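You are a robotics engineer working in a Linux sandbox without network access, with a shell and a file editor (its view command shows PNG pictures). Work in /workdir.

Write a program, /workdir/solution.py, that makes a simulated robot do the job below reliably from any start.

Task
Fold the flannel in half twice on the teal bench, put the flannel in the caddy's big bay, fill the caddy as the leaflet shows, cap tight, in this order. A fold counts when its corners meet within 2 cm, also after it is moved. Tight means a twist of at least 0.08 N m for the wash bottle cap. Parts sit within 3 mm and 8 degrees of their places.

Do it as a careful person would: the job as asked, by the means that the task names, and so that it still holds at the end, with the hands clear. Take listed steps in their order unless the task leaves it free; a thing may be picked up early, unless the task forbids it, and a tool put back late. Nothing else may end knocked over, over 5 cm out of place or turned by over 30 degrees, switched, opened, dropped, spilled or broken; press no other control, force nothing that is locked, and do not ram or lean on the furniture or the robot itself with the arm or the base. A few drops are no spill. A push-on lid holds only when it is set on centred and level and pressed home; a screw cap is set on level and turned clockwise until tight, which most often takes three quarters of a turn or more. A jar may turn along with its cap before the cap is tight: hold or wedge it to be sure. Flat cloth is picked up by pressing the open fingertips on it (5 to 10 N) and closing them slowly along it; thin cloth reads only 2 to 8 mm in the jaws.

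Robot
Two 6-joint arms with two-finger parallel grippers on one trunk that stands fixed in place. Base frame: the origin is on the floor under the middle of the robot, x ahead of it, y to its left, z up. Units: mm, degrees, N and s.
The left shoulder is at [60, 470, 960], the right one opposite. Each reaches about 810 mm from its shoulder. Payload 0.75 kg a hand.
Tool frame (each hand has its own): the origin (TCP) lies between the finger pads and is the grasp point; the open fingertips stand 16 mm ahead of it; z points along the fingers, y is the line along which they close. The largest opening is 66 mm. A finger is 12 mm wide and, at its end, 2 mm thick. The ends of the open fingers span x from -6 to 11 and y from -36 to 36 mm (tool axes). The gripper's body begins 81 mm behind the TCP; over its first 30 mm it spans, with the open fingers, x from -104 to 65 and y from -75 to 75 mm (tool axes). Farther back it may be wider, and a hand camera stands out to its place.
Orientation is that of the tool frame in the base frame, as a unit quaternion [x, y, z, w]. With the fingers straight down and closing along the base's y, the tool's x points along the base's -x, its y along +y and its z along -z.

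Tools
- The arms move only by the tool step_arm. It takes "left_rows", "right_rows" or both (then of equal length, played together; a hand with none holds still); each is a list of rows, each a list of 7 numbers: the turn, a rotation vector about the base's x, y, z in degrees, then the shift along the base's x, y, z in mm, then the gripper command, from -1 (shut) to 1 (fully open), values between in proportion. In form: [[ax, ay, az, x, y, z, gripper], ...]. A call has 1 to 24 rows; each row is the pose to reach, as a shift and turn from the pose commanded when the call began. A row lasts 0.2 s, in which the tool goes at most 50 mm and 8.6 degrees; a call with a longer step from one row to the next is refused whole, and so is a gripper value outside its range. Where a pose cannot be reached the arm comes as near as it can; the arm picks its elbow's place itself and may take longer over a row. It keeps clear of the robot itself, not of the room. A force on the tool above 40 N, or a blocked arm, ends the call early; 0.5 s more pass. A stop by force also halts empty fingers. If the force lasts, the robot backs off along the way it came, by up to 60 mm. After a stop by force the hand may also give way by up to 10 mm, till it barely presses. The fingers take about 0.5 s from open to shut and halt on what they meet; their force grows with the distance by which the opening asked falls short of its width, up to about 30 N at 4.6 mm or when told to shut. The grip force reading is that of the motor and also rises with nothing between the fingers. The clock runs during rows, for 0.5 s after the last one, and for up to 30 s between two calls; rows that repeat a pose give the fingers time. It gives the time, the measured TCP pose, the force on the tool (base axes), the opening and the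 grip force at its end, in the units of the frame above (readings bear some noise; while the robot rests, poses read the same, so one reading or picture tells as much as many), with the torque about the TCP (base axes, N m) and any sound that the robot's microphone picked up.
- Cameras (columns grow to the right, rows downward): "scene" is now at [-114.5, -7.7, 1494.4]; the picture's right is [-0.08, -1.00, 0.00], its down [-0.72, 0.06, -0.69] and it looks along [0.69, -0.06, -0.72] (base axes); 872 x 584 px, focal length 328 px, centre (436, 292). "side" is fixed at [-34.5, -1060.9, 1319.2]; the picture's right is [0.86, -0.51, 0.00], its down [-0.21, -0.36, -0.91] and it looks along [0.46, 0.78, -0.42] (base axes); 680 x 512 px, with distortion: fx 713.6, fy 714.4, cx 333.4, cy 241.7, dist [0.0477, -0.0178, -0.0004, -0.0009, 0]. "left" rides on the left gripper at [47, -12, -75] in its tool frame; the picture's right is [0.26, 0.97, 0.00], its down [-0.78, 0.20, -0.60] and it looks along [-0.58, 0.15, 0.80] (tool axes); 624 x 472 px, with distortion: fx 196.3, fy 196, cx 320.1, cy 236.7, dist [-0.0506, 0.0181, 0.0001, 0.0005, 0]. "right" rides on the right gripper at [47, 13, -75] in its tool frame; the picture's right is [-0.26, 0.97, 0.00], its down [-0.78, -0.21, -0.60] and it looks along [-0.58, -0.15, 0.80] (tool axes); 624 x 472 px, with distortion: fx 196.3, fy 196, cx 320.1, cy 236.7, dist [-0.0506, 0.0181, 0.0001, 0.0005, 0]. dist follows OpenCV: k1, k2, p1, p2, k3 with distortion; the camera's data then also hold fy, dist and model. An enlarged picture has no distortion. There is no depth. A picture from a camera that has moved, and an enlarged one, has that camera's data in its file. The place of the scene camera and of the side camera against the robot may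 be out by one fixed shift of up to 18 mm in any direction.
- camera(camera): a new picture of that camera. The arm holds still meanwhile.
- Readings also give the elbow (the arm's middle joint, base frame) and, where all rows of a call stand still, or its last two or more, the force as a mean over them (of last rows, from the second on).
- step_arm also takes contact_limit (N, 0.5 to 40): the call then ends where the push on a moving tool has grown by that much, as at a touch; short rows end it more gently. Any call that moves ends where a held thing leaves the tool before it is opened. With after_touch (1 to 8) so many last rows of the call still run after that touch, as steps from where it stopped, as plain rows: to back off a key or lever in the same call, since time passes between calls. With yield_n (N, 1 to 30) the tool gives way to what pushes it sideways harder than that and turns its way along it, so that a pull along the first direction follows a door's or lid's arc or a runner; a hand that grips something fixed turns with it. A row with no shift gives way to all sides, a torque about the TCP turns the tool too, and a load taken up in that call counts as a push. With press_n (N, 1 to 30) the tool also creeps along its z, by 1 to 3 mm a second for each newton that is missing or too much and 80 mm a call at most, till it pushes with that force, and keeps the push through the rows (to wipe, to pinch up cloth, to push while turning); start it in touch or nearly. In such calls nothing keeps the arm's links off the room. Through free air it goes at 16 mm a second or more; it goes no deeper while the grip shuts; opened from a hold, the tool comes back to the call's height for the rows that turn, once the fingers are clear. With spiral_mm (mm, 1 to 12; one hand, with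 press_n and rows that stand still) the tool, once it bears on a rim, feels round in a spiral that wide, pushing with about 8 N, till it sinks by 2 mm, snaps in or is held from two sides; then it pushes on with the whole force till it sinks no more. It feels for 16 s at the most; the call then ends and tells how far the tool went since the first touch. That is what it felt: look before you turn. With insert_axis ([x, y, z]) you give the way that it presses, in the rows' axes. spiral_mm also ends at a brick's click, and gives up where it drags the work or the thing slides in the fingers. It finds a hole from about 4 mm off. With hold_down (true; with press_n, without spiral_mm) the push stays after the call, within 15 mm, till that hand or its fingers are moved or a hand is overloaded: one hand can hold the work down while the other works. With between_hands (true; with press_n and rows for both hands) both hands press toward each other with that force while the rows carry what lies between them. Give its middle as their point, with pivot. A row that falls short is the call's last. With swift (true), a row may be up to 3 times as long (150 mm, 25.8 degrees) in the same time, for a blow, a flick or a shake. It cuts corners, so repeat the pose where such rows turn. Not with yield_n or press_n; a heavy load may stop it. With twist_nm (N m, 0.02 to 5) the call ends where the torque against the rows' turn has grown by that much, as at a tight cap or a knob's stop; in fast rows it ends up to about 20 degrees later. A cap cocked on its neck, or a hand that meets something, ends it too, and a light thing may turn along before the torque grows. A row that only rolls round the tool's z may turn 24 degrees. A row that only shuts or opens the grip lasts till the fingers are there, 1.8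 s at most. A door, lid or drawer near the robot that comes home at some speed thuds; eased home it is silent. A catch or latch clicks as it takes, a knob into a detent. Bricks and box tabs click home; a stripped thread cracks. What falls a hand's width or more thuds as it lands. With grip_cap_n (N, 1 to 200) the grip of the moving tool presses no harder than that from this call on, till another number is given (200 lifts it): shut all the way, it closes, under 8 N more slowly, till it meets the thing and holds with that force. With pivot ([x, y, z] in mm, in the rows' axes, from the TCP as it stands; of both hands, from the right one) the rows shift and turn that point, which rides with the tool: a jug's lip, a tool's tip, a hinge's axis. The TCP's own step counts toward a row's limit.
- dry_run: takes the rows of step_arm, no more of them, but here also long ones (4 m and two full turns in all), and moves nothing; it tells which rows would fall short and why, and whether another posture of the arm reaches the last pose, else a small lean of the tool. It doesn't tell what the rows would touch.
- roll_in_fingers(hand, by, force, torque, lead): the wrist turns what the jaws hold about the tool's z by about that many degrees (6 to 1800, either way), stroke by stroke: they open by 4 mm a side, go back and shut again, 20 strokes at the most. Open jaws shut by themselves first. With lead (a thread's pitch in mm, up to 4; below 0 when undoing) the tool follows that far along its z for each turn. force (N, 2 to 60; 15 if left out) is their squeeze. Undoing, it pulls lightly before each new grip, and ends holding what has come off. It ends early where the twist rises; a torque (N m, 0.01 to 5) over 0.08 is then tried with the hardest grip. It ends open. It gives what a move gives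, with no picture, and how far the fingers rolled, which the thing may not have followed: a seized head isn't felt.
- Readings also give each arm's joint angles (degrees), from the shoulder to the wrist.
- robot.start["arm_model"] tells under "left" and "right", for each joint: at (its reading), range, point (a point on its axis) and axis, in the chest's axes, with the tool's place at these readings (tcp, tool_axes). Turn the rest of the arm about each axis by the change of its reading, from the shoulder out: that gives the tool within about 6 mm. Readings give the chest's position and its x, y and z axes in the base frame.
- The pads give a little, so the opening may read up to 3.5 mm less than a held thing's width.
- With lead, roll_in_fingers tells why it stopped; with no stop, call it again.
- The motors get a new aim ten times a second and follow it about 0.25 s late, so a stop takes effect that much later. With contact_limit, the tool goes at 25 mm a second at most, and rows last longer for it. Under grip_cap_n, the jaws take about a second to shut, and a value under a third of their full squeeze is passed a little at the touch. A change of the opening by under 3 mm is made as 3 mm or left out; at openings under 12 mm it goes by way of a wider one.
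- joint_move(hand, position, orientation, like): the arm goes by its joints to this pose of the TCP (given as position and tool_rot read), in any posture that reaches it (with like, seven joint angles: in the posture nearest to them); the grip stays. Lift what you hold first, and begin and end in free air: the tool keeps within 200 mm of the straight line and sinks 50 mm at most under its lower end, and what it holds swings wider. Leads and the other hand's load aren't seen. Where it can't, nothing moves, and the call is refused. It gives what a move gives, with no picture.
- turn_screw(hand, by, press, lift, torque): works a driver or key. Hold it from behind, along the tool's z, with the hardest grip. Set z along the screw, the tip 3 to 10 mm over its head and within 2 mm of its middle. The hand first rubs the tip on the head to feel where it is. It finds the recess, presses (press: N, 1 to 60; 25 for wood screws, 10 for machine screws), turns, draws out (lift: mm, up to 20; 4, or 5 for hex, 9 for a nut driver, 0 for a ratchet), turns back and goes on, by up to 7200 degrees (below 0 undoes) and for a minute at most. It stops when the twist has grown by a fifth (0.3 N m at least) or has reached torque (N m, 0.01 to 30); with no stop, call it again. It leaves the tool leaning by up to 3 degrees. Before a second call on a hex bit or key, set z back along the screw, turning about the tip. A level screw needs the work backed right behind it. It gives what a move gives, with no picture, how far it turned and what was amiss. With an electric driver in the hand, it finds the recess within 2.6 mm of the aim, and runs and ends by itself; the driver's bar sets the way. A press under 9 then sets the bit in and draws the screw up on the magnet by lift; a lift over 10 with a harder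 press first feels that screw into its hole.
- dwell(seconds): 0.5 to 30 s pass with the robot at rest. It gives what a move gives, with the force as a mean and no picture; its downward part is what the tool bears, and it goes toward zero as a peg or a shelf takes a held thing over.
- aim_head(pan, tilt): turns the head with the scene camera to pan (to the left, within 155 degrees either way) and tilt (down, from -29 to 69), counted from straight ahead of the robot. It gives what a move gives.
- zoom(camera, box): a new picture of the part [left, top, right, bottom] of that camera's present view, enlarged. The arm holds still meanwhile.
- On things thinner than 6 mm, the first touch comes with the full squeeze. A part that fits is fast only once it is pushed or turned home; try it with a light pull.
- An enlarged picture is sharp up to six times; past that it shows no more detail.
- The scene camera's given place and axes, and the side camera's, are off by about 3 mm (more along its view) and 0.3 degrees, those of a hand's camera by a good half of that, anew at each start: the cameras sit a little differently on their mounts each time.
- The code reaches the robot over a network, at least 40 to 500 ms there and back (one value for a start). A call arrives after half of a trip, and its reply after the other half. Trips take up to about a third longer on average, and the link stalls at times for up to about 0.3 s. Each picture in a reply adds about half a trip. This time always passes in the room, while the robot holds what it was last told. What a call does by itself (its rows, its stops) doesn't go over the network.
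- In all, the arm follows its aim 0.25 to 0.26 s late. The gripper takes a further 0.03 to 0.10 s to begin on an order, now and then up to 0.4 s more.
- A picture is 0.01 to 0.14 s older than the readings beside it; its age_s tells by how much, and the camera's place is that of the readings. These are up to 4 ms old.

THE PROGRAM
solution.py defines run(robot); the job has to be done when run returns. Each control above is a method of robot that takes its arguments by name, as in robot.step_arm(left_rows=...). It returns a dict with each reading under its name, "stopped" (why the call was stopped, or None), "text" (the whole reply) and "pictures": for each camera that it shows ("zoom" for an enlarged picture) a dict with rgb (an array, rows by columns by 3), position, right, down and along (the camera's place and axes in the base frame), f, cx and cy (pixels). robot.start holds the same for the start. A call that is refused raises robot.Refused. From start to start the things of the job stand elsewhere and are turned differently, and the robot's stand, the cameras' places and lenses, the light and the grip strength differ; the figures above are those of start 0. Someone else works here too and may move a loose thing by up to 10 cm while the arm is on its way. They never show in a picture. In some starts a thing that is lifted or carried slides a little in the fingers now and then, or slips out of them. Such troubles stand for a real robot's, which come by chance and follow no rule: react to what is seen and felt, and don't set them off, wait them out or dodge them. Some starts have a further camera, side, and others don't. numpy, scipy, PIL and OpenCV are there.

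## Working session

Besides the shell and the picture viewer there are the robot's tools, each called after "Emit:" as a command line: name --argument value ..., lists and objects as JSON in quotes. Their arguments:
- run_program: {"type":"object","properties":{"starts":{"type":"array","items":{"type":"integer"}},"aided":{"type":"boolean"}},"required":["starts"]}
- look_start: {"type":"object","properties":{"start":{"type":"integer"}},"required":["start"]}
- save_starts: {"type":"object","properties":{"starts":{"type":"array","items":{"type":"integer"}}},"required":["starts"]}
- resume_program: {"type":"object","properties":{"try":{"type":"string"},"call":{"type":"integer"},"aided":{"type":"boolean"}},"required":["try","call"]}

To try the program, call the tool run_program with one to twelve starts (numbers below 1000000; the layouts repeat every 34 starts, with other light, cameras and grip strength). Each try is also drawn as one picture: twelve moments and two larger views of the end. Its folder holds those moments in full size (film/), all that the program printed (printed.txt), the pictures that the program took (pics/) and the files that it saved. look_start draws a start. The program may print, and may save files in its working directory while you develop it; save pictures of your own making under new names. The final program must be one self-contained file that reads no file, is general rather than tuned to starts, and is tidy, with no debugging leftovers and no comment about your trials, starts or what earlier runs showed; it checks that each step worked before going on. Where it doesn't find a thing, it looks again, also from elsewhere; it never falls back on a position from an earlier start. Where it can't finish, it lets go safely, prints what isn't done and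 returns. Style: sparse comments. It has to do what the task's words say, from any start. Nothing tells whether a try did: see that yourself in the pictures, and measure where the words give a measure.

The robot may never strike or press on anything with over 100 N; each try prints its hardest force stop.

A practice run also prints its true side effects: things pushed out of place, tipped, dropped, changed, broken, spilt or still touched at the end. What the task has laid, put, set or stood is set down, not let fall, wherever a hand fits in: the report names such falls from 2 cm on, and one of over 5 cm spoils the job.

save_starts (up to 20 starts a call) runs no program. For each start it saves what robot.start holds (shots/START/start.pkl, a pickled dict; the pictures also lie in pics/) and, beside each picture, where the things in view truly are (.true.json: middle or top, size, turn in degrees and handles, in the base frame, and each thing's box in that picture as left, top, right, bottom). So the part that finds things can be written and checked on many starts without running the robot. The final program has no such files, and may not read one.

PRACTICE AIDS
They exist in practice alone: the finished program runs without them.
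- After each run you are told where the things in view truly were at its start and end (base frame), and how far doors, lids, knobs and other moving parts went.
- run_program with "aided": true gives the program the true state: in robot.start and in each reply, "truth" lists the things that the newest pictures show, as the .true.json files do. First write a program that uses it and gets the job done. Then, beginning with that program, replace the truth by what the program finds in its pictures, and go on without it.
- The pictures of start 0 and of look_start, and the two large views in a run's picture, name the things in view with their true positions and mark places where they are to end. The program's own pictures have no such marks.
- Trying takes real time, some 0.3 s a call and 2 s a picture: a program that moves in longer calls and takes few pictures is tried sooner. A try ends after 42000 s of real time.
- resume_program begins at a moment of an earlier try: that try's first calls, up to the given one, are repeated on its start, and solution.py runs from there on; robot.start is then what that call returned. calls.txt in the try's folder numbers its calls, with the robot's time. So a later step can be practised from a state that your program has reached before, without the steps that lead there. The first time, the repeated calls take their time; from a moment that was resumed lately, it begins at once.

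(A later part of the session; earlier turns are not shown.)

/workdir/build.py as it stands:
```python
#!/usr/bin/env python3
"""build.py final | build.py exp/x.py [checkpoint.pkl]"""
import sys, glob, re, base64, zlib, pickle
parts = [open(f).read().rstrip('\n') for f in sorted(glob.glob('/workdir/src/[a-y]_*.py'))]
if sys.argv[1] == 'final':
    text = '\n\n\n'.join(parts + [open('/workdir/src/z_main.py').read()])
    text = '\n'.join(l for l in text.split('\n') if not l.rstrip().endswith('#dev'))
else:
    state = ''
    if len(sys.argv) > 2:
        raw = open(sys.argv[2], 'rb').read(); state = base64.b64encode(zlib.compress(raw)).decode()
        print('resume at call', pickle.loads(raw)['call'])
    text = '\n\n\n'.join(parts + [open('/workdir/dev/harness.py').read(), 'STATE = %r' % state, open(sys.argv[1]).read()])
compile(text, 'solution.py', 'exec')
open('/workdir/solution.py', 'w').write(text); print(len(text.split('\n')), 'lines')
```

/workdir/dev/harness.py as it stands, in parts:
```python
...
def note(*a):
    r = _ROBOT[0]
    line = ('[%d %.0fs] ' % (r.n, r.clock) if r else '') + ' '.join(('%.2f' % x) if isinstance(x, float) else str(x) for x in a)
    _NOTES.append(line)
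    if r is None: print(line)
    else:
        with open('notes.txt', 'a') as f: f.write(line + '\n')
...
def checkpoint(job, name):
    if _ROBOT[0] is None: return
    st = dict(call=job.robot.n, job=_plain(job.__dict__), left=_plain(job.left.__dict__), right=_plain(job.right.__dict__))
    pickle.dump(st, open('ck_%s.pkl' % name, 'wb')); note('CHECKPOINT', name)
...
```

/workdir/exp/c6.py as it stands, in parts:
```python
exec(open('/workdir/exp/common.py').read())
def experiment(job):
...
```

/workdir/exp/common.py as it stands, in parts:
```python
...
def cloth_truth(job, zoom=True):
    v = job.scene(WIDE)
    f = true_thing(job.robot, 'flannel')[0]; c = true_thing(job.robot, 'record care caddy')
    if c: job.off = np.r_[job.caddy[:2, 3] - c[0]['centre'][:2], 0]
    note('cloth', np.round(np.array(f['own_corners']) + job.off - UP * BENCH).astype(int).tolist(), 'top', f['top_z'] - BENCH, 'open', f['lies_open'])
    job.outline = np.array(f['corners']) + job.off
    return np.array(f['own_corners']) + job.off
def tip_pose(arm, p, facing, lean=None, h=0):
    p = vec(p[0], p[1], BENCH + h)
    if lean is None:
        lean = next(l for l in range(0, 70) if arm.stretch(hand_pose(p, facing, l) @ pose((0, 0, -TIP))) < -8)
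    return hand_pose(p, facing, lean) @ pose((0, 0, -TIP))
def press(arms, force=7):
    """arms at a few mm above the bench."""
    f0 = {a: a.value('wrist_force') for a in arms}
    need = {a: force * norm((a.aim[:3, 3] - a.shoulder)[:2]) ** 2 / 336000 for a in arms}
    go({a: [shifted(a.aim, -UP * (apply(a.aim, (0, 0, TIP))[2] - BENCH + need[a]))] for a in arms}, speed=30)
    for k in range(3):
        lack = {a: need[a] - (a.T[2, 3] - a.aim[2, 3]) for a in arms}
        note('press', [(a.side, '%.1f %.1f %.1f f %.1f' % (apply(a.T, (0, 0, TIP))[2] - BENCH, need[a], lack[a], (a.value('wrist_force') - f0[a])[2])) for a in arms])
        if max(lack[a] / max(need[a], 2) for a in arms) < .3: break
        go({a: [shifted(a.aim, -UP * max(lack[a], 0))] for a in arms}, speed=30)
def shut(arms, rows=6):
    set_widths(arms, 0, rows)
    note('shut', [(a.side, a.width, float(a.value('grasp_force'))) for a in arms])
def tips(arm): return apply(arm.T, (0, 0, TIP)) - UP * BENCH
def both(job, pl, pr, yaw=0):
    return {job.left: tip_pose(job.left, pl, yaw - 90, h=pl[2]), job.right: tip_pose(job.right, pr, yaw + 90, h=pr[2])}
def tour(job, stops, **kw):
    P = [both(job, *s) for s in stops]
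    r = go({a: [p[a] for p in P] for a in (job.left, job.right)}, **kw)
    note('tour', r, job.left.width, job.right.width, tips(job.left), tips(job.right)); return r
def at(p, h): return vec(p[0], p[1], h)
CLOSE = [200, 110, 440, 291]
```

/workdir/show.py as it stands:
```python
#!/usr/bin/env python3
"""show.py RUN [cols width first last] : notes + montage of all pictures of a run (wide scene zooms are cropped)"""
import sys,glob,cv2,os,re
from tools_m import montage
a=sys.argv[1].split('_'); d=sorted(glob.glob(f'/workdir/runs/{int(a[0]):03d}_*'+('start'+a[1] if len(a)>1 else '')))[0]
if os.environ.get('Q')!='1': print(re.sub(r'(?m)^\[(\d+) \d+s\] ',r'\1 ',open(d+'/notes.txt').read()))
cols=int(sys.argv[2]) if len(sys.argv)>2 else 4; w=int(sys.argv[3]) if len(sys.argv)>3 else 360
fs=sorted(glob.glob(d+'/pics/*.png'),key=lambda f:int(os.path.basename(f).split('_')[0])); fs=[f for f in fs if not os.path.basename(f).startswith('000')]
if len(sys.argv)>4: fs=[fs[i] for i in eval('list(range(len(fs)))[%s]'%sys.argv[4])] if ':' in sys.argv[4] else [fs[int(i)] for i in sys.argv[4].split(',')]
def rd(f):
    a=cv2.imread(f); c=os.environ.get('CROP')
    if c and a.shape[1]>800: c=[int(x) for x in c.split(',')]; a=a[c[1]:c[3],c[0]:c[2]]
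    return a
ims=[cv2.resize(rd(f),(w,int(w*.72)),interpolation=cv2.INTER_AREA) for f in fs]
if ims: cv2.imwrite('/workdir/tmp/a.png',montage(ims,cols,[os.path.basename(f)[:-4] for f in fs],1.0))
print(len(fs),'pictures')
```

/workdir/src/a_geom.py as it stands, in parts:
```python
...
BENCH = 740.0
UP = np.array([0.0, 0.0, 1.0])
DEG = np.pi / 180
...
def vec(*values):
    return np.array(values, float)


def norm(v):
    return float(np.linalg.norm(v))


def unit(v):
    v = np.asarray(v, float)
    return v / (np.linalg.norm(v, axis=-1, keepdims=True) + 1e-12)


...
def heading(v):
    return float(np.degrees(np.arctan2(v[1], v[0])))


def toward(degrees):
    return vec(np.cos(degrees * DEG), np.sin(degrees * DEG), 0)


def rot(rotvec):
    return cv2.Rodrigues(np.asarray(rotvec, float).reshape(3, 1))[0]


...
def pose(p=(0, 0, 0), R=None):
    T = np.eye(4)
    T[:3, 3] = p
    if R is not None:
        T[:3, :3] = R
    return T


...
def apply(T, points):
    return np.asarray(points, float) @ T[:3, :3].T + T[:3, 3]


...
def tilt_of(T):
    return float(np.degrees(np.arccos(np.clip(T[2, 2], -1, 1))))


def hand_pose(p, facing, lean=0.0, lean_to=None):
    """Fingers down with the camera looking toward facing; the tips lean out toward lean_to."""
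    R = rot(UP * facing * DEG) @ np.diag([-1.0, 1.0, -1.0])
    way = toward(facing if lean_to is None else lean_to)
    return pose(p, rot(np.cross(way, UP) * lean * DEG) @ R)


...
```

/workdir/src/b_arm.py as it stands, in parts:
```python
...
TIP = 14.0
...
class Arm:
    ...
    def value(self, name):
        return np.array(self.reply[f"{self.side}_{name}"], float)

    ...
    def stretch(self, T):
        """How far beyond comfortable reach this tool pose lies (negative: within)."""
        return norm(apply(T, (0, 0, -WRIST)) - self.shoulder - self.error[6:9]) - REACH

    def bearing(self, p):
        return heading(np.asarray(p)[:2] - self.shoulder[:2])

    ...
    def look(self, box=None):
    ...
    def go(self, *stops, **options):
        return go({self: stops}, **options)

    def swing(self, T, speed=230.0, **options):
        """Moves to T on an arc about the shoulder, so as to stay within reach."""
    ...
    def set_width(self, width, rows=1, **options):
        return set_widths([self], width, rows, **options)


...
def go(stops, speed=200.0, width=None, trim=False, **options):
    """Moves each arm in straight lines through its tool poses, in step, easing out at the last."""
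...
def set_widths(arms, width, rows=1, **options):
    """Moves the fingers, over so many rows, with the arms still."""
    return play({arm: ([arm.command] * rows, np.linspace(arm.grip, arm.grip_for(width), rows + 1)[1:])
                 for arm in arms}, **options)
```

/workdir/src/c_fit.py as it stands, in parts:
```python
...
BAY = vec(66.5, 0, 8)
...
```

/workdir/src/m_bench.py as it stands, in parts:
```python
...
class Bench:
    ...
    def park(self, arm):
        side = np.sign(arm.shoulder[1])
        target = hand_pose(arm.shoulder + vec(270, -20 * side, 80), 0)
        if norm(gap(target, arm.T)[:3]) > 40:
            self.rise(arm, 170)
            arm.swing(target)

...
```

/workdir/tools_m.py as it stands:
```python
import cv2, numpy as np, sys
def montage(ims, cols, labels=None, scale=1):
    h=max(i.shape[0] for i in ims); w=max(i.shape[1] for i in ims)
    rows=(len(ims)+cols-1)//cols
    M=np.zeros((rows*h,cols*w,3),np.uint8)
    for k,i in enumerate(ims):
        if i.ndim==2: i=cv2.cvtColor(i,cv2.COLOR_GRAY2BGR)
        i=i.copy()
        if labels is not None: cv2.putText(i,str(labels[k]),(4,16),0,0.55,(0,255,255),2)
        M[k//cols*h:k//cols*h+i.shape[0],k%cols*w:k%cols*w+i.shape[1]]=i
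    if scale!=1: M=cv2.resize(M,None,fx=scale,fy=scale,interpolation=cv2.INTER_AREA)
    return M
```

View /workdir/tmp/a.png

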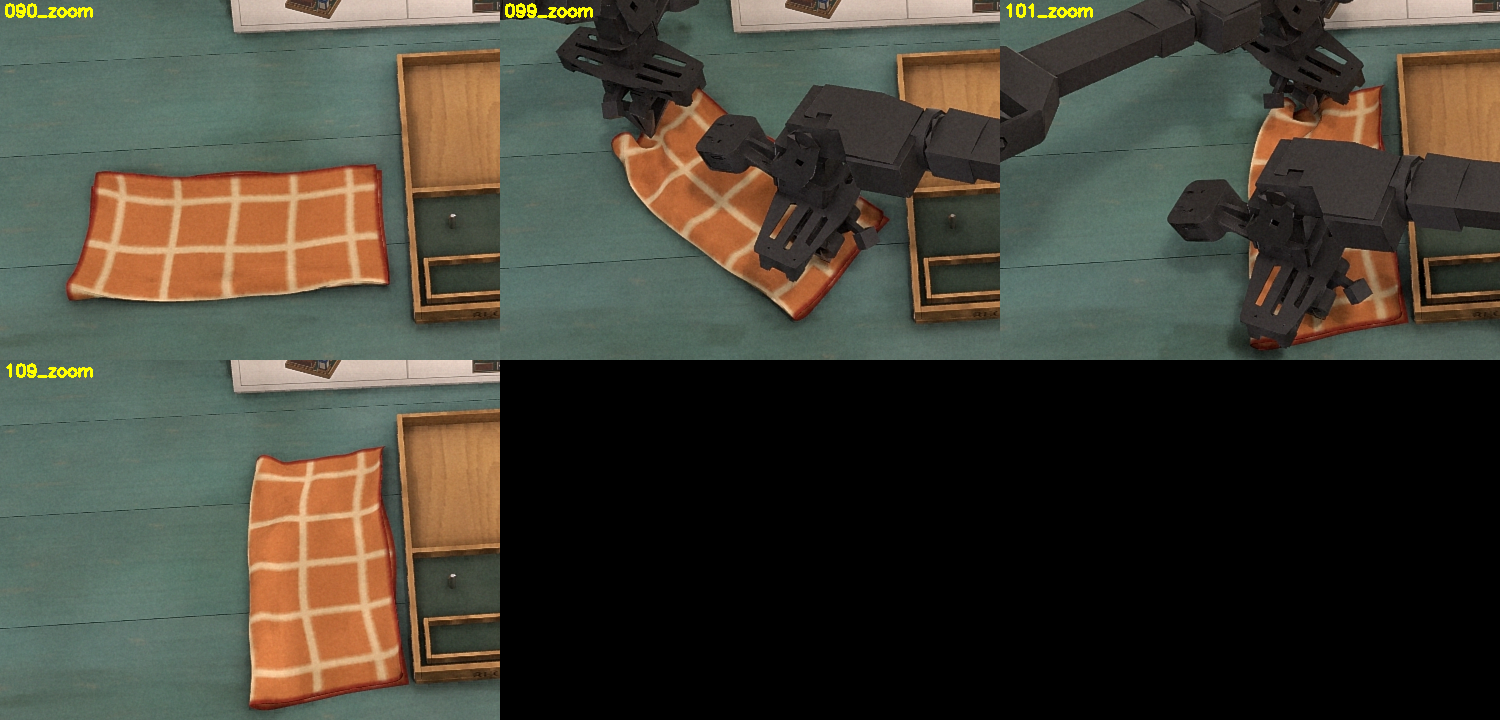

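```bash
cd /workdir && python3 - <<'E'
s=open('exp/common.py').read()
a=s.index("def tip_pose"); b=s.index("def press")
s=s[:a]+'''PAD = vec(4.1, 0, 14.15)
def tip_pose(arm, p, facing, lean=None, h=0, least=0):
    def make(l): return hand_pose(vec(p[0], p[1], BENCH + h + 4.5 * np.sin(l * DEG)), facing, l) @ pose(-PAD)
    return make(next(l for l in range(least, 80) if arm.stretch(make(l)) < -8) if lean is None else lean)
def low(T): return apply(T, PAD)[2] - 4.5 * abs(T[2, 0]) - BENCH
'''+s[b:]
s=s.replace("apply(a.aim, (0, 0, TIP))[2] - BENCH","low(a.aim)").replace("apply(a.T, (0, 0, TIP))[2] - BENCH","low(a.T)")
s=s.replace("def tips(arm): return apply(arm.T, (0, 0, TIP)) - UP * BENCH","def tips(arm): return apply(arm.T, PAD) - UP * BENCH")
s=s.replace("    return {job.left: tip_pose(job.left, pl, yaw - 90, h=pl[2]), job.right: tip_pose(job.right, pr, yaw + 90, h=pr[2])}","    least = 25 if norm((pl - pr)[:2]) < 220 else 0\n    return {job.left: tip_pose(job.left, pl, yaw - 90, h=pl[2], least=least), job.right: tip_pose(job.right, pr, yaw + 90, h=pr[2], least=least)}")
open('exp/common.py','w').write(s)
E
cat > exp/c8.py <<'E'
exec(open('/workdir/exp/common.py').read())
def experiment(job):
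    L, R = job.left, job.right
    W, out, side, force, rows = 38, 5, 13, 5, 3
    A, D, C, B = cloth_truth(job); note(job.outline)
    nr, fr = (C + D) / 2, (A + B) / 2
    nl = min(job.outline, key=lambda p: p[0] - p[1])
    v = unit((nl - nr) * vec(1, 1, 0)); u = np.cross(v, UP); yaw = heading(u)
    c = W / 2 - out; pl, pr = nl + u * c - v * side, nr + u * c + v * side; span = norm((pl - pr)[:2])
    T = both(job, at(pl, 50), at(pr, 50), yaw)
    L.swing(T[L], width=W); R.swing(T[R], width=W)
    tour(job, [(at(pl, 9), at(pr, 9), yaw)], speed=80); L.look(CLOSE); R.look(CLOSE)
    press([L, R], force); shut([L, R], rows)
    tour(job, [(at(pl, 35), at(pr, 35), yaw)], speed=60); L.look(CLOSE); R.look(CLOSE)
    cx, cy = job.caddy[:2, 3]; xc = max(cx - 175, 245); yr = cy + 135
    tour(job, [(vec(xc + 20, yr + span, 90), vec(xc + 20, yr, 90), 0), (vec(xc - 20, yr + span, 115), vec(xc - 20, yr, 115), 0)], speed=100)
    def stop(back, h): return (at(m - u * back + v * (side + span), h), at(m - u * back + v * side, h), yaw)
    for stops in (((130, 110), (80, 70)), ((50, 38), (32, 14))):
        A, D, C, B = cloth_truth(job); m = (A + B) / 2
        u, v, yaw = vec(1, 0, 0), vec(0, 1, 0), 0
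        tour(job, [stop(*s) for s in stops], speed=70)
    cloth_truth(job); L.look(CLOSE); R.look(CLOSE)
    checkpoint(job, 'over')
    for w in (20, 34):
        set_widths([L, R], w)
    L.look(CLOSE); R.look(CLOSE)
    tour(job, [stop(-20, 14)], speed=60, width=50)
    tour(job, [stop(-20, 80)], speed=100)
    job.park(R); job.park(L); cloth_truth(job)
    checkpoint(job, 'fold2')
E
./build.py exp/c8.py runs/021_start9/ck_turned.pkl
```

```text
resume at call 84
919 lines
```

Emit:
resume_program --try "021_start9" --call 84 --aided true

```text
start 9: the program ran to its end; ended at 210 s after 31 calls; force stops 0; side effects: none; picture: runs/022_start9/film.png
truly, at the start (base frame, mm): flannel middle [475.0, 216.0, 741.0], its own corners [[327.0, 381.0, 741.0], [310.0, 80.0, 741.0], [613.0, 57.0, 741.0], [630.0, 358.0, 743.0]], 100% lying open; teal bench top [570.0, 30.0, 740.0], turned -90.0 degrees; caddy's big bay top [501.0, -120.0, 748.0], turned -90.0 degrees; velvet record brush middle [295.0, -314.0, 758.0], turned -89.0 degrees; record wash bottle middle [475.0, -273.0, 780.0], turned -32.0 degrees; record weight middle [428.0, -413.0, 758.0], turned -83.0 degrees; spindle adapter middle [529.0, -392.0, 749.0], turned 111.0 degrees; spindle adapter middle [599.0, -304.0, 749.0], turned 91.0 degrees; stylus brush middle [384.0, -315.0, 760.0], turned -133.0 degrees; wash bottle cap middle [245.0, -268.0, 749.0], turned -85.0 degrees; brush stand middle [545.0, -285.0, 749.0], turned 180.0 degrees; record care caddy middle [435.0, -120.0, 761.0], turned -90.0 degrees
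truly, at the end (base frame, mm): flannel middle [384.0, 65.0, 746.0], its own corners [[458.0, -16.0, 741.0], [445.0, -15.0, 759.0], [358.0, 83.0, 745.0], [457.0, -3.0, 742.0]], 27% lying open; teal bench top [570.0, 30.0, 740.0], turned -90.0 degrees; caddy's big bay top [501.0, -120.0, 748.0], turned -90.0 degrees; velvet record brush middle [295.0, -314.0, 758.0], turned -89.0 degrees; record wash bottle middle [475.0, -273.0, 780.0], turned -32.0 degrees; record weight middle [428.0, -413.0, 758.0], turned -83.0 degrees; spindle adapter middle [529.0, -392.0, 749.0], turned 111.0 degrees; spindle adapter middle [599.0, -304.0, 749.0], turned 91.0 degrees; stylus brush middle [384.0, -315.0, 760.0], turned -133.0 degrees; wash bottle cap middle [245.0, -268.0, 749.0], turned -85.0 degrees; brush stand middle [545.0, -285.0, 749.0], turned 180.0 degrees; record care caddy middle [435.0, -120.0, 761.0], turned -90.0 degrees
```

```bash
cd /workdir && CROP=260,130,660,420 ./show.py 22 4 400 1:
```

```text
85 cloth [[564, -9, 7], [272, -13, 17], [269, -19, 1], [564, 6, 2]] top 18.00 open 0.50
85 [[269.35 -19.01 741.  ]
 [564.35  -9.01 747.  ]
 [549.35 134.99 745.  ]
 [252.35 124.99 753.  ]]
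88 tour None 38.00 38.00 [270.09 111.53  11.57] [282.84  -1.76   9.43]
91 press [('left', '-1.2 2.5 1.2 f 3.2'), ('right', '-1.7 4.0 1.7 f 2.0')]
92 press [('left', '-1.3 2.5 0.1 f 5.3'), ('right', '-1.9 4.0 0.1 f 2.7')]
93 shut [('left', 4.9, 23.0), ('right', 2.9, 5.1)]
94 tour None 4.70 2.90 [267.11 113.33  36.91] [281.56  -2.48  35.21]
97 tour None 4.70 2.90 [239.73 124.57 117.54] [238.94   8.16 117.5 ]
98 cloth [[453, -23, 5], [237, -8, 127], [201, 87, 33], [455, -10, 2]] top 139.00 open 0.40
99 tour None 4.70 2.90 [373.62 112.74  70.24] [371.22  -4.04  70.09]
100 cloth [[455, -23, 5], [370, -20, 79], [303, 90, 21], [455, -9, 2]] top 91.00 open 0.29
101 tour None 4.70 2.90 [421.51 113.38  14.7 ] [419.69  -3.57  13.86]
102 cloth [[455, -23, 5], [418, -19, 23], [330, 69, 14], [455, -10, 2]] top 36.00 open 0.26
104 CHECKPOINT over
109 tour None 49.70 49.90 [472.98 113.71  13.68] [473.07  -3.75  12.62]
110 tour None 49.70 49.90 [473.78 114.19  80.39] [474.1   -3.76  80.17]
115 cloth [[456, -23, 1], [443, -22, 19], [356, 76, 5], [455, -10, 2]] top 33.00 open 0.27
115 CHECKPOINT fold2
115 END wall 107.01 cpu 1.06

13 pictures
```

View /workdir/tmp/a.png

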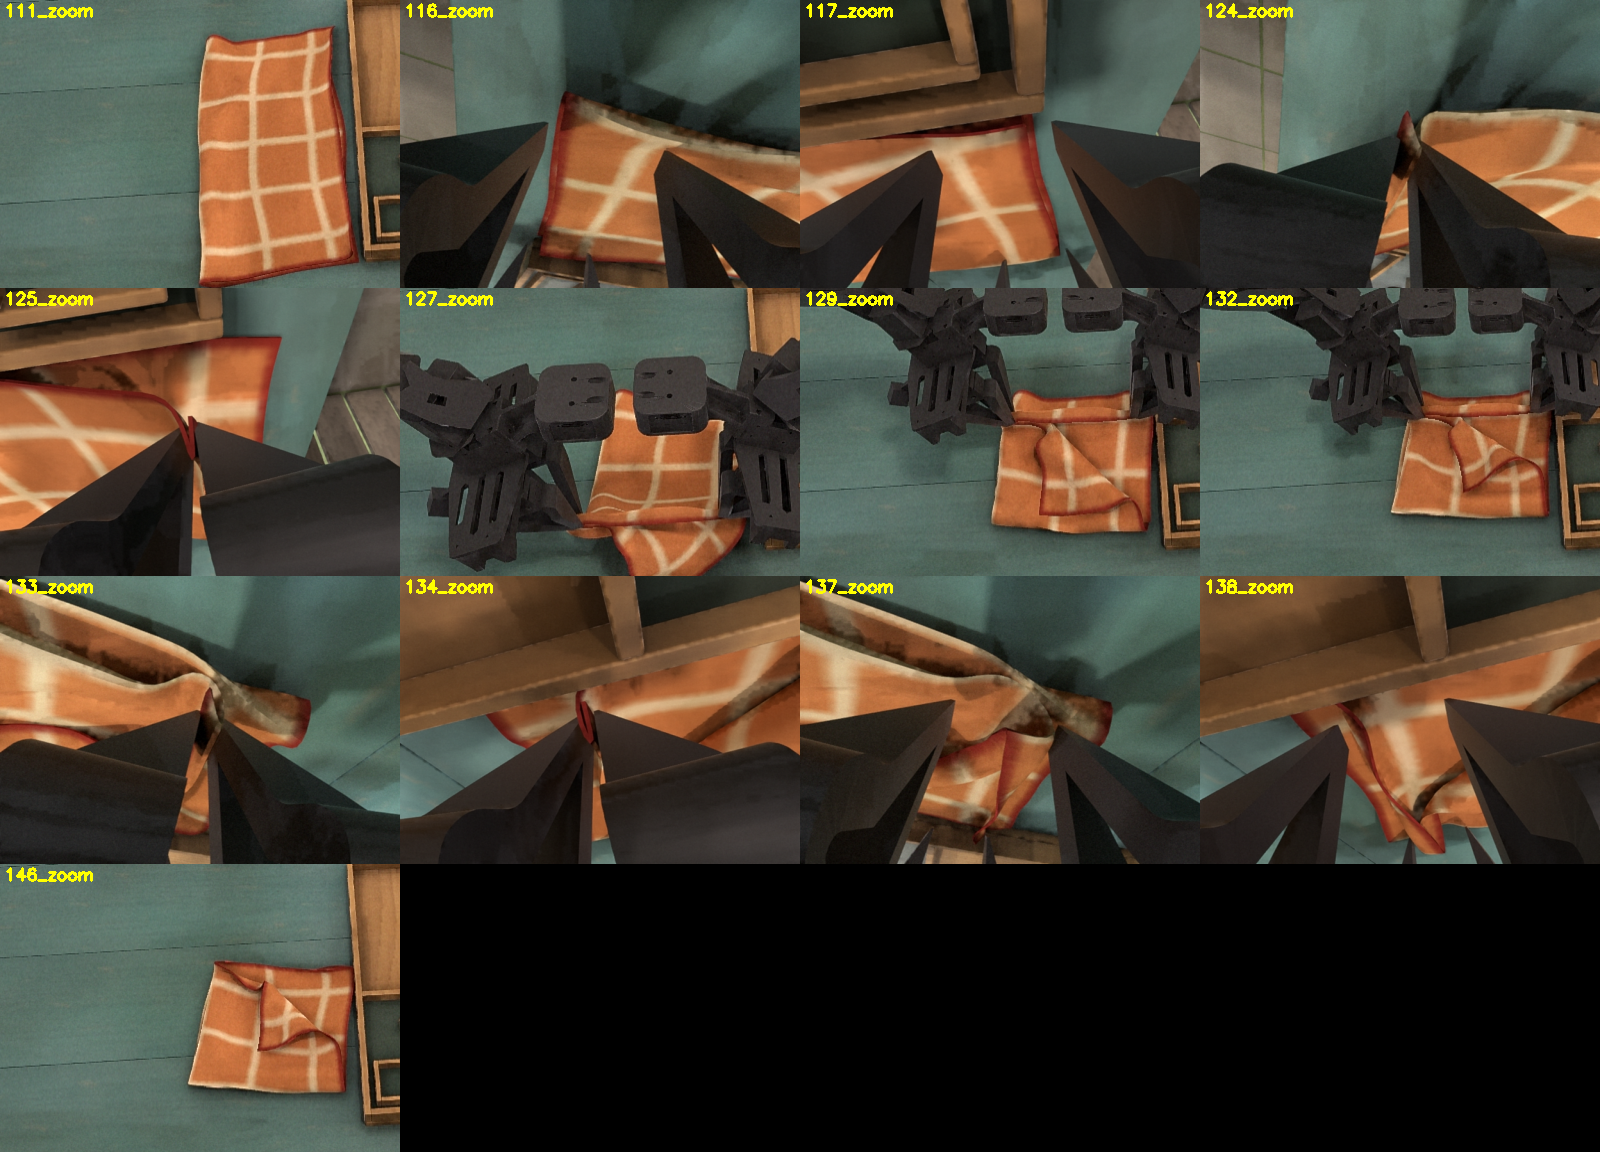

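```bash
cd /workdir
cat >> exp/common.py <<'E'
def dipped(T, u, dip, W):
    p = apply(T, PAD); R = rot(np.cross(u, UP) * dip * DEG) @ T[:3, :3]
    return pose(p - R @ PAD + UP * W / 2 * np.sin(dip * DEG), R)
def dip_of(arm, u):
    y = arm.T[:3, 1]; return float(np.degrees(np.arcsin(y[2] * np.sign(y @ u))))
E
python3 - <<'E'
s=open('/workdir/exp/c8.py').read()
s=s.replace("W, out, side, force, rows = 38, 5, 13, 5, 3","W, out, side, force, rows = 40, 6, 13, 7, 3")
s=s.replace("    tour(job, [(at(pl, 9), at(pr, 9), yaw)], speed=80); L.look(CLOSE); R.look(CLOSE)\n    press([L, R], force); shut([L, R], rows)\n",
"""    T = both(job, at(pl, 9), at(pr, 9), yaw); go({a: [dipped(T[a], u, 4, W)] for a in T}, speed=80); note('dip', dip_of(L, u), dip_of(R, u))
    press([L, R], force); note('dip', dip_of(L, u), dip_of(R, u)); L.look(CLOSE); R.look(CLOSE)
    set_widths([L, R], 24); L.look(CLOSE); R.look(CLOSE); note('dip', dip_of(L, u), dip_of(R, u)); shut([L, R], 2)
""")
s=s.replace("yr = cy + 135","yr = cy + 145").replace("    cloth_truth(job); L.look(CLOSE); R.look(CLOSE)\n    checkpoint","    checkpoint")
open('/workdir/exp/c8.py','w').write(s)
E
./build.py exp/c8.py runs/021_start9/ck_turned.pkl
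```

```text
resume at call 84
919 lines
```

Emit:
resume_program --try "021_start9" --call 84 --aided true

```text
start 9: the program ran to its end; ended at 215 s after 31 calls; force stops 0; side effects: none; picture: runs/023_start9/film.png
truly, at the start (base frame, mm): flannel middle [475.0, 216.0, 741.0], its own corners [[327.0, 381.0, 741.0], [310.0, 80.0, 741.0], [613.0, 57.0, 741.0], [630.0, 358.0, 743.0]], 100% lying open; teal bench top [570.0, 30.0, 740.0], turned -90.0 degrees; caddy's big bay top [501.0, -120.0, 748.0], turned -90.0 degrees; velvet record brush middle [295.0, -314.0, 758.0], turned -89.0 degrees; record wash bottle middle [475.0, -273.0, 780.0], turned -32.0 degrees; record weight middle [428.0, -413.0, 758.0], turned -83.0 degrees; spindle adapter middle [529.0, -392.0, 749.0], turned 111.0 degrees; spindle adapter middle [599.0, -304.0, 749.0], turned 91.0 degrees; stylus brush middle [384.0, -315.0, 760.0], turned -133.0 degrees; wash bottle cap middle [245.0, -268.0, 749.0], turned -85.0 degrees; brush stand middle [545.0, -285.0, 749.0], turned 180.0 degrees; record care caddy middle [435.0, -120.0, 761.0], turned -90.0 degrees
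truly, at the end (base frame, mm): flannel middle [375.0, 57.0, 745.0], its own corners [[453.0, -16.0, 748.0], [441.0, -2.0, 763.0], [436.0, 1.0, 762.0], [448.0, -9.0, 741.0]], 27% lying open; teal bench top [570.0, 30.0, 740.0], turned -90.0 degrees; caddy's big bay top [501.0, -120.0, 748.0], turned -90.0 degrees; velvet record brush middle [295.0, -314.0, 758.0], turned -89.0 degrees; record wash bottle middle [475.0, -273.0, 780.0], turned -32.0 degrees; record weight middle [428.0, -413.0, 758.0], turned -83.0 degrees; spindle adapter middle [529.0, -392.0, 749.0], turned 111.0 degrees; spindle adapter middle [599.0, -304.0, 749.0], turned 91.0 degrees; stylus brush middle [384.0, -315.0, 760.0], turned -133.0 degrees; wash bottle cap middle [245.0, -268.0, 749.0], turned -85.0 degrees; brush stand middle [545.0, -285.0, 749.0], turned 180.0 degrees; record care caddy middle [435.0, -120.0, 761.0], turned -90.0 degrees
```

```bash
cd /workdir && CROP=260,130,660,420 ./show.py 23 4 400 2:
```

```text
85 cloth [[564, -9, 7], [272, -13, 17], [269, -19, 1], [564, 6, 2]] top 18.00 open 0.50
85 [[269.35 -19.01 741.  ]
 [564.35  -9.01 747.  ]
 [549.35 134.99 745.  ]
 [252.35 124.99 753.  ]]
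88 dip 3.91 4.23
89 press [('left', '-1.4 3.5 1.4 f 7.2'), ('right', '-2.7 5.6 2.7 f 5.3')]
90 press [('left', '-1.5 3.5 0.1 f 10.9'), ('right', '-2.8 5.6 0.1 f 11.0')]
90 dip 4.36 4.27
95 dip 3.94 4.72
96 shut [('left', 4.1, 5.1), ('right', 7.4, 11.2)]
97 tour None 3.10 4.10 [266.54 111.46  37.82] [278.59   1.32  37.43]
100 tour None 3.10 4.10 [238.13 131.59 119.51] [236.5   20.52 118.49]
101 cloth [[443, -23, 15], [234, 8, 128], [235, 7, 121], [442, -19, 1]] top 140.00 open 0.39
102 tour None 3.10 4.10 [359.15 105.49  71.7 ] [357.27  -5.67  70.88]
103 cloth [[447, -23, 15], [355, -18, 80], [356, -19, 73], [445, -17, 2]] top 92.00 open 0.27
104 tour None 3.10 4.10 [411.28 106.98  16.33] [408.02  -4.33  14.92]
104 CHECKPOINT over
109 tour None 50.00 50.00 [464.32 110.12  14.07] [463.61  -7.58  13.36]
110 tour None 50.00 50.00 [464.79 110.33  80.16] [464.35  -7.64  80.39]
115 cloth [[451, -23, 8], [439, -9, 23], [434, -6, 22], [446, -16, 1]] top 32.00 open 0.27
115 CHECKPOINT fold2
115 END wall 151.53 cpu 0.92

11 pictures
```

View /workdir/tmp/a.png

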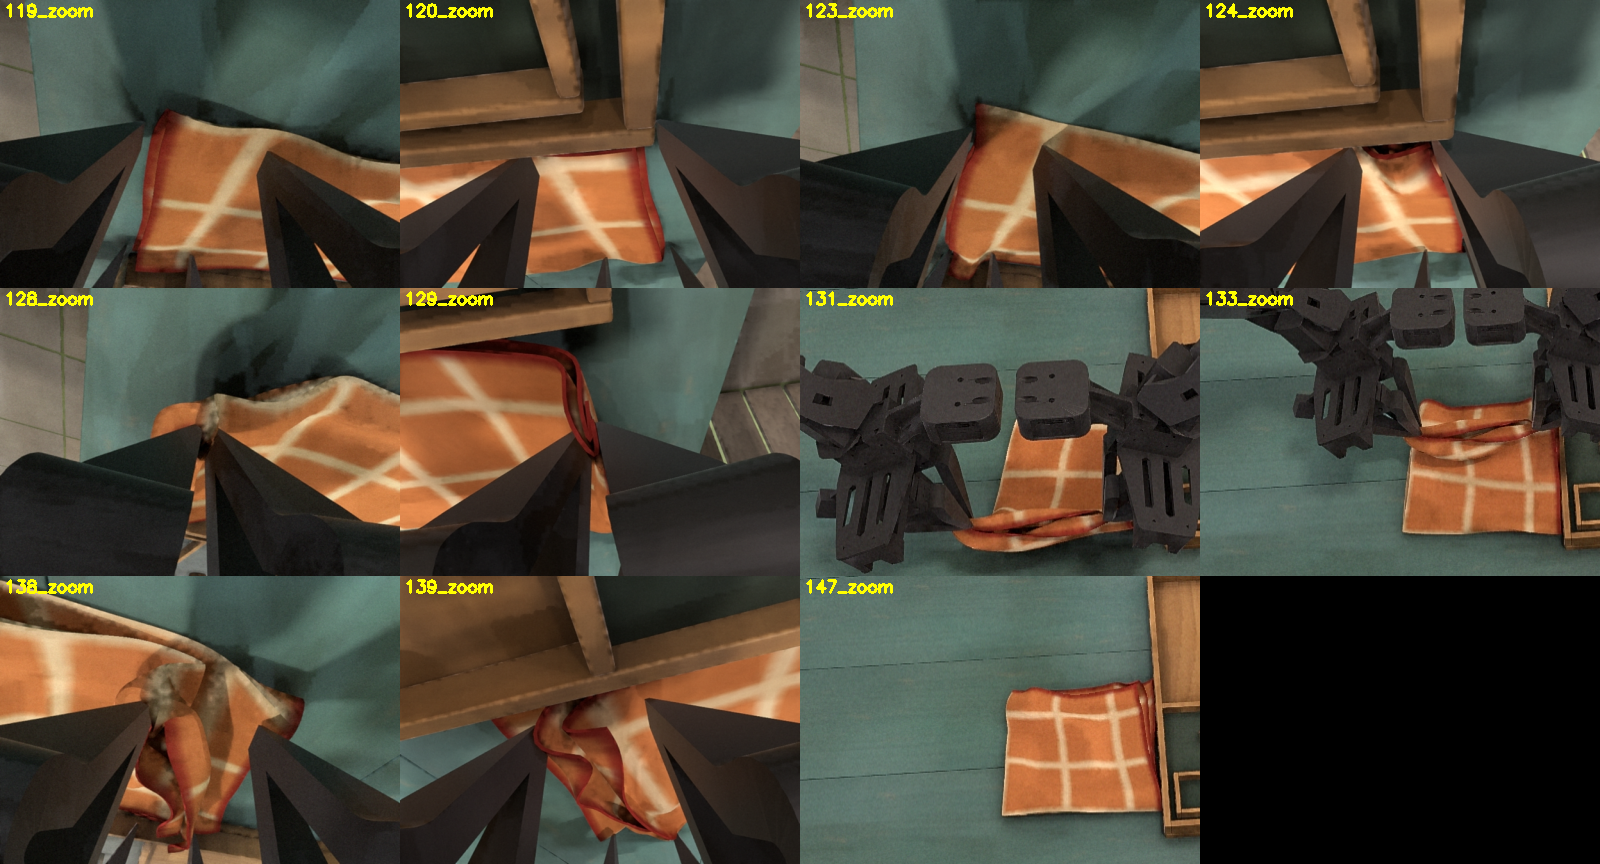

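```bash
cd /workdir && cat > exp/c9.py <<'E'
exec(open('/workdir/exp/common.py').read())
def experiment(job):
    L, R = job.left, job.right
    A, D, C, B = cloth_truth(job); note(job.outline)
    def P(p, h): return tip_pose(R, p, 90, h=h)
    m = (C + D) / 2; u, v = vec(1, 0, 0), vec(0, 1, 0)
    R.swing(P(m - u * 70 + v * 10, 60), width=0); R.look()
    R.go(P(m - u * 35 + v * 10, 30), P(m - u * 2 + v * 8, 8), speed=50); press([R], 5); R.look(CLOSE); cloth_truth(job)
    R.go(P(m + v * 8, 60)); R.look(CLOSE); A, D, C, B = cloth_truth(job)
    m = (C + D) / 2
    R.go(P(m - u * 25 + v * 12, 30), P(m - u * 25 + v * 12, 9), speed=50); press([R], 5); cloth_truth(job)
    R.go(P(m - u * 25 + v * 12, 60)); R.look(CLOSE); A, D, C, B = cloth_truth(job)
    checkpoint(job, 'patted')
    W, out = 50, 6
    near = sorted(job.outline, key=lambda p: p[0])[:2]; e = (near[0] + near[1]) / 2; note(job.outline)
    p = e + u * (W / 2 - out)
    R.go(P(p, 60), width=W); R.go(dipped(P(p, 12), u, 5, W), speed=80)
    press([R], 7); R.look(CLOSE); shut([R], 3); R.look(CLOSE)
    R.go(P(p + u * 10, 40), speed=60); note(R.width); R.look(); cloth_truth(job)
    R.go(P(p + u * 70, 110), P(p + u * 110, 175), speed=100); cloth_truth(job); job.robot.camera(camera='side')
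    b = apply(job.caddy, BAY)
    R.go(P(b + u * 70, 175), P(b + u * 80, 135), speed=100); cloth_truth(job)
    R.go(P(b + u * 40, 90), P(b - u * 10, 45), P(b - u * 48, 20), speed=70); cloth_truth(job)
    R.set_width(20); R.set_width(40); R.go(P(b - u * 48, 90)); job.park(R); cloth_truth(job); note(b, job.outline)
    checkpoint(job, 'bay')
E
./build.py exp/c9.py runs/023_start9/ck_fold2.pkl
```

```text
resume at call 115
914 lines
```

Emit:
resume_program --try "023_start9" --call 115 --aided true

```text
start 9: the program ran to its end; ended at 276 s after 39 calls; force stops 0; side effects: none; picture: runs/024_start9/film.png
truly, at the start (base frame, mm): flannel middle [475.0, 216.0, 741.0], its own corners [[327.0, 381.0, 741.0], [310.0, 80.0, 741.0], [613.0, 57.0, 741.0], [630.0, 358.0, 743.0]], 100% lying open; teal bench top [570.0, 30.0, 740.0], turned -90.0 degrees; caddy's big bay top [501.0, -120.0, 748.0], turned -90.0 degrees; velvet record brush middle [295.0, -314.0, 758.0], turned -89.0 degrees; record wash bottle middle [475.0, -273.0, 780.0], turned -32.0 degrees; record weight middle [428.0, -413.0, 758.0], turned -83.0 degrees; spindle adapter middle [529.0, -392.0, 749.0], turned 111.0 degrees; spindle adapter middle [599.0, -304.0, 749.0], turned 91.0 degrees; stylus brush middle [384.0, -315.0, 760.0], turned -133.0 degrees; wash bottle cap middle [245.0, -268.0, 749.0], turned -85.0 degrees; brush stand middle [545.0, -285.0, 749.0], turned 180.0 degrees; record care caddy middle [435.0, -120.0, 761.0], turned -90.0 degrees
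truly, at the end (base frame, mm): flannel middle [497.0, -117.0, 762.0], its own corners [[580.0, -158.0, 749.0], [574.0, -166.0, 762.0], [565.0, -171.0, 756.0], [567.0, -142.0, 751.0]], 21% lying open; teal bench top [570.0, 30.0, 740.0], turned -90.0 degrees; caddy's big bay top [501.0, -120.0, 748.0], turned -90.0 degrees; velvet record brush middle [295.0, -314.0, 758.0], turned -89.0 degrees; record wash bottle middle [475.0, -273.0, 780.0], turned -32.0 degrees; record weight middle [428.0, -413.0, 758.0], turned -83.0 degrees; spindle adapter middle [529.0, -392.0, 749.0], turned 111.0 degrees; spindle adapter middle [599.0, -304.0, 749.0], turned 91.0 degrees; stylus brush middle [384.0, -315.0, 760.0], turned -133.0 degrees; wash bottle cap middle [245.0, -268.0, 749.0], turned -85.0 degrees; brush stand middle [545.0, -285.0, 749.0], turned 180.0 degrees; record care caddy middle [435.0, -120.0, 761.0], turned -90.0 degrees
```

```bash
cd /workdir && CROP=380,80,860,430 ./show.py 24 5 330 1:
```

```text
116 cloth [[451, -23, 8], [439, -9, 23], [434, -6, 22], [446, -16, 1]] top 32.00 open 0.27
116 [[296.35 -23.01 743.  ]
 [451.35 -23.01 748.  ]
 [439.35 120.99 758.  ]
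 [298.35 125.99 750.  ]]
120 press [('right', '0.2 5.4 -0.3 f 5.2')]
122 cloth [[452, -22, 2], [452, -10, 3], [442, -5, 3], [447, -14, 1]] top 32.00 open 0.27
125 cloth [[454, -23, 1], [449, -11, 15], [440, -7, 14], [447, -15, 1]] top 32.00 open 0.27
127 press [('right', '0.2 5.3 -0.2 f 6.2')]
128 cloth [[454, -22, 4], [448, -9, 14], [441, -7, 9], [447, -14, 1]] top 32.00 open 0.27
131 cloth [[454, -23, 1], [449, -11, 14], [439, -7, 14], [447, -14, 1]] top 31.00 open 0.27
131 CHECKPOINT patted
131 [[298.35 -23.01 743.  ]
 [454.35 -23.01 741.  ]
 [439.35 123.99 757.  ]
 [298.35 125.99 749.  ]]
134 press [('right', '-2.3 7.1 2.3 f 9.0')]
135 press [('right', '-2.4 7.1 0.1 f 11.1')]
137 shut [('right', 3.4, 18.4)]
139 3.20
141 cloth [[430, -22, 1], [426, -9, 14], [412, -6, 14], [423, -13, 1]] top 74.00 open 0.21
143 cloth [[434, 28, 40], [441, 40, 51], [446, 38, 67], [429, 36, 47]] top 219.00 open 0.12
146 cloth [[578, -150, 9], [584, -139, 9], [590, -138, 22], [564, -143, 9]] top 175.00 open 0.12
148 cloth [[577, -165, 9], [570, -174, 21], [559, -178, 17], [565, -150, 11]] top 52.00 open 0.20
154 cloth [[578, -165, 9], [572, -173, 22], [563, -178, 16], [565, -149, 11]] top 52.00 open 0.21
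154 [ 499.85 -127.01  748.  ] [[ 430.35 -194.01  761.  ]
 [ 578.35 -165.01  749.  ]
 [ 552.35  -41.01  770.  ]
 [ 419.35  -92.01  754.  ]]
154 CHECKPOINT bay
154 END wall 163.65 cpu 1.12

18 pictures
```

View /workdir/tmp/a.png

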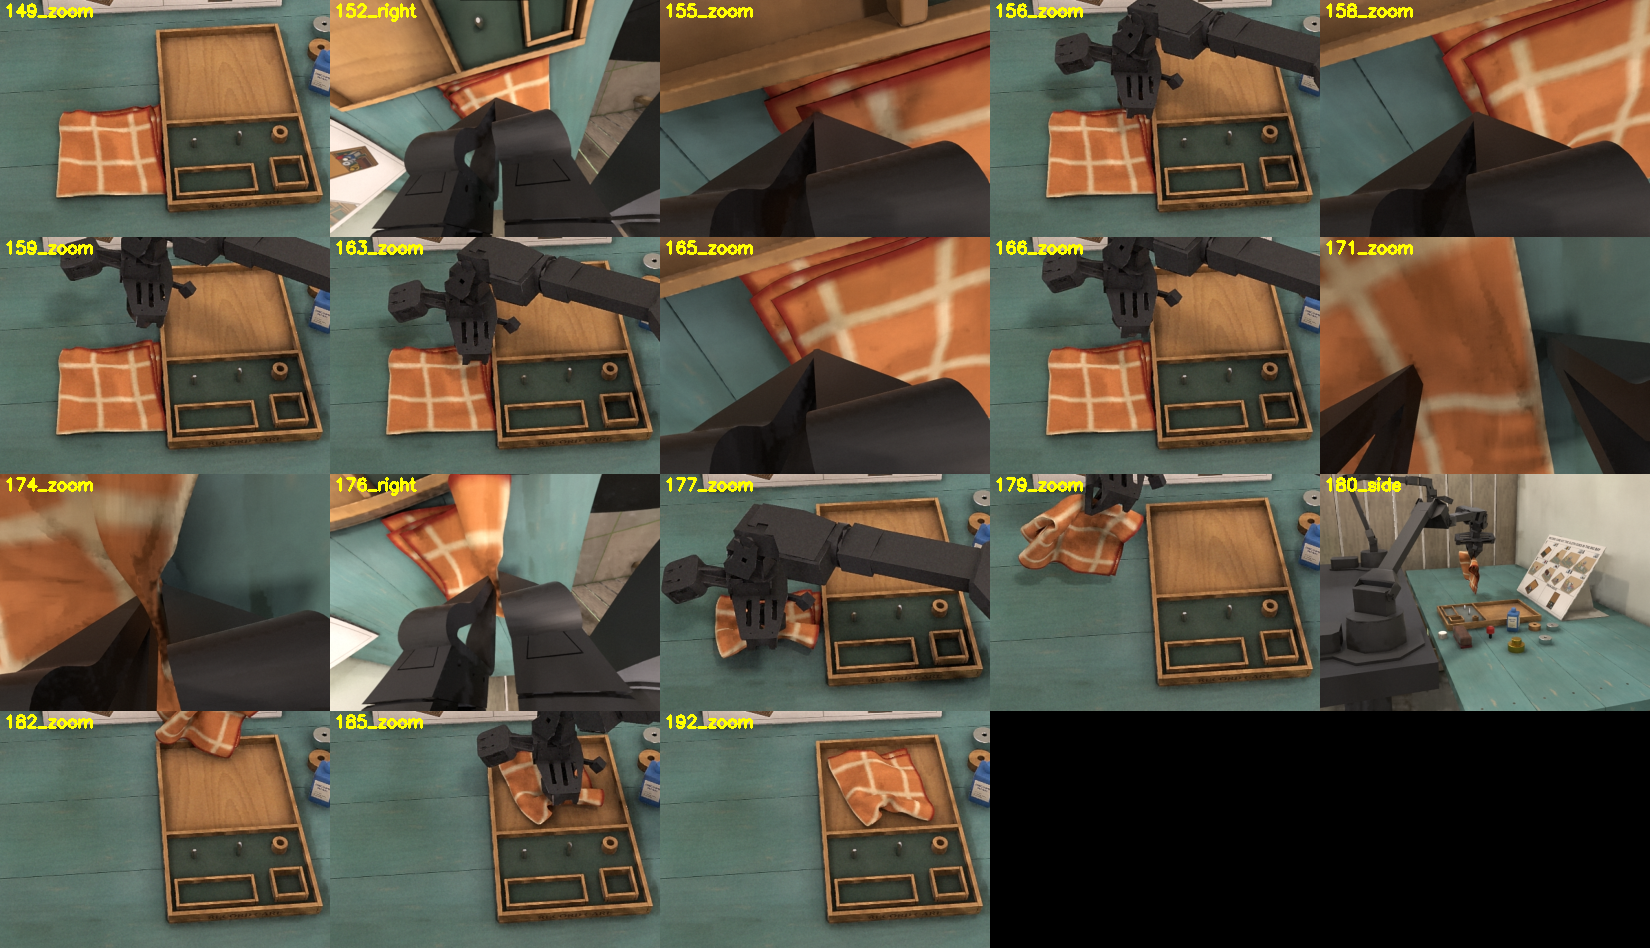

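```bash
cd /workdir
cat > exp/c10.py <<'E'
exec(open('/workdir/exp/common.py').read())
def reach_pose(arm, p, facing, least=25):
    T = tip_pose(arm, p, facing, least, p[2]); c = apply(T, PAD); ax = np.cross(toward(arm.bearing(p)), UP)
    for l in range(0, 60):
        R = rot(ax * l * DEG) @ T[:3, :3]; U = pose(c - R @ PAD, R)
        if arm.stretch(U) < -4: break
    return U
def experiment(job):
    L, R = job.left, job.right
    W, out, side, force, rows = 46, 6, 14, 7, 3
    A, D, C, B = cloth_truth(job); u, v = vec(1, 0, 0), vec(0, 1, 0)
    nr, nl = sorted(sorted(job.outline, key=lambda p: p[0])[:2], key=lambda p: p[1])
    c = W / 2 - out; pl, pr = nl + u * c - v * side, nr + u * c + v * (side + 5); span = norm((pl - pr)[:2])
    T = both(job, at(pl, 50), at(pr, 50)); R.go(T[R], width=W); L.swing(T[L], width=W)
    T = both(job, at(pl, 12), at(pr, 12)); go({a: [dipped(T[a], u, 4, W)] for a in T}, speed=80)
    press([L, R], force); shut([L, R], rows)
    def run(stops, **kw):
        r = go({L: [reach_pose(L, m + v * span / 2, -90) for m in stops], R: [reach_pose(R, m - v * span / 2, 90) for m in stops]}, **kw)
        note('run', r, L.width, R.width, tips(L), tips(R), tilt_of(L.T))
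    m = at((pl + pr) / 2, 0)
    run([m + vec(10, 0, 40)], speed=60); L.look(CLOSE); R.look(CLOSE); cloth_truth(job)
    b = at(apply(job.caddy, BAY), 0); off = vec(-20, 50, 0)
    run([m + vec(70, 0, 110), m + vec(110, 0, 170), b + off + vec(70, 0, 170)], speed=100); cloth_truth(job); job.robot.camera(camera='side')
    run([b + off + vec(75, 0, 135), b + off + vec(40, 0, 90), b + off + vec(-10, 0, 50), b + off + vec(-48, 0, 28)], speed=70); cloth_truth(job)
    set_widths([L, R], 20); set_widths([L, R], 40); run([b + off + vec(-48, 0, 90)]); job.park(L); cloth_truth(job); note(b, job.outline)
    checkpoint(job, 'laid')
    p = job.outline.mean(0) + vec(10, -35, 0); shift = at(b - job.outline.mean(0), 0)
    def P(p, h): return tip_pose(R, p, 90, h=h)
    R.go(P(p, 70), width=60); R.go(P(p, 17), speed=60)
    R.go(P(p, 2), speed=30); note(tips(R), R.value('wrist_force'))
    R.go(P(p + shift, 2), speed=50); R.go(P(p + shift, 90)); job.park(R); cloth_truth(job); note(b, job.outline)
    checkpoint(job, 'bay')
E
./build.py exp/c10.py runs/024_start9/ck_patted.pkl
```

```text
resume at call 131
921 lines
```

Emit:
resume_program --try "024_start9" --call 131 --aided true

```text
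start 9: the program ran to its end; ended at 295 s after 30 calls; force stops 0; side effects: none; picture: runs/025_start9/film.png
truly, at the start (base frame, mm): flannel middle [475.0, 216.0, 741.0], its own corners [[327.0, 381.0, 741.0], [310.0, 80.0, 741.0], [613.0, 57.0, 741.0], [630.0, 358.0, 743.0]], 100% lying open; teal bench top [570.0, 30.0, 740.0], turned -90.0 degrees; caddy's big bay top [501.0, -120.0, 748.0], turned -90.0 degrees; velvet record brush middle [295.0, -314.0, 758.0], turned -89.0 degrees; record wash bottle middle [475.0, -273.0, 780.0], turned -32.0 degrees; record weight middle [428.0, -413.0, 758.0], turned -83.0 degrees; spindle adapter middle [529.0, -392.0, 749.0], turned 111.0 degrees; spindle adapter middle [599.0, -304.0, 749.0], turned 91.0 degrees; stylus brush middle [384.0, -315.0, 760.0], turned -133.0 degrees; wash bottle cap middle [245.0, -268.0, 749.0], turned -85.0 degrees; brush stand middle [545.0, -285.0, 749.0], turned 180.0 degrees; record care caddy middle [435.0, -120.0, 761.0], turned -90.0 degrees
truly, at the end (base frame, mm): flannel middle [497.0, -106.0, 753.0], its own corners [[568.0, -192.0, 749.0], [566.0, -174.0, 761.0], [554.0, -178.0, 761.0], [564.0, -173.0, 750.0]], 27% lying open; teal bench top [570.0, 30.0, 740.0], turned -90.0 degrees; caddy's big bay top [501.0, -120.0, 748.0], turned -90.0 degrees; velvet record brush middle [295.0, -314.0, 758.0], turned -89.0 degrees; record wash bottle middle [475.0, -273.0, 780.0], turned -32.0 degrees; record weight middle [428.0, -413.0, 758.0], turned -83.0 degrees; spindle adapter middle [529.0, -392.0, 749.0], turned 111.0 degrees; spindle adapter middle [599.0, -304.0, 749.0], turned 91.0 degrees; stylus brush middle [384.0, -315.0, 760.0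], turned -133.0 degrees; wash bottle cap middle [245.0, -268.0, 749.0], turned -85.0 degrees; brush stand middle [545.0, -285.0, 749.0], turned 180.0 degrees; record care caddy middle [435.0, -120.0, 761.0], turned -90.0 degrees
```

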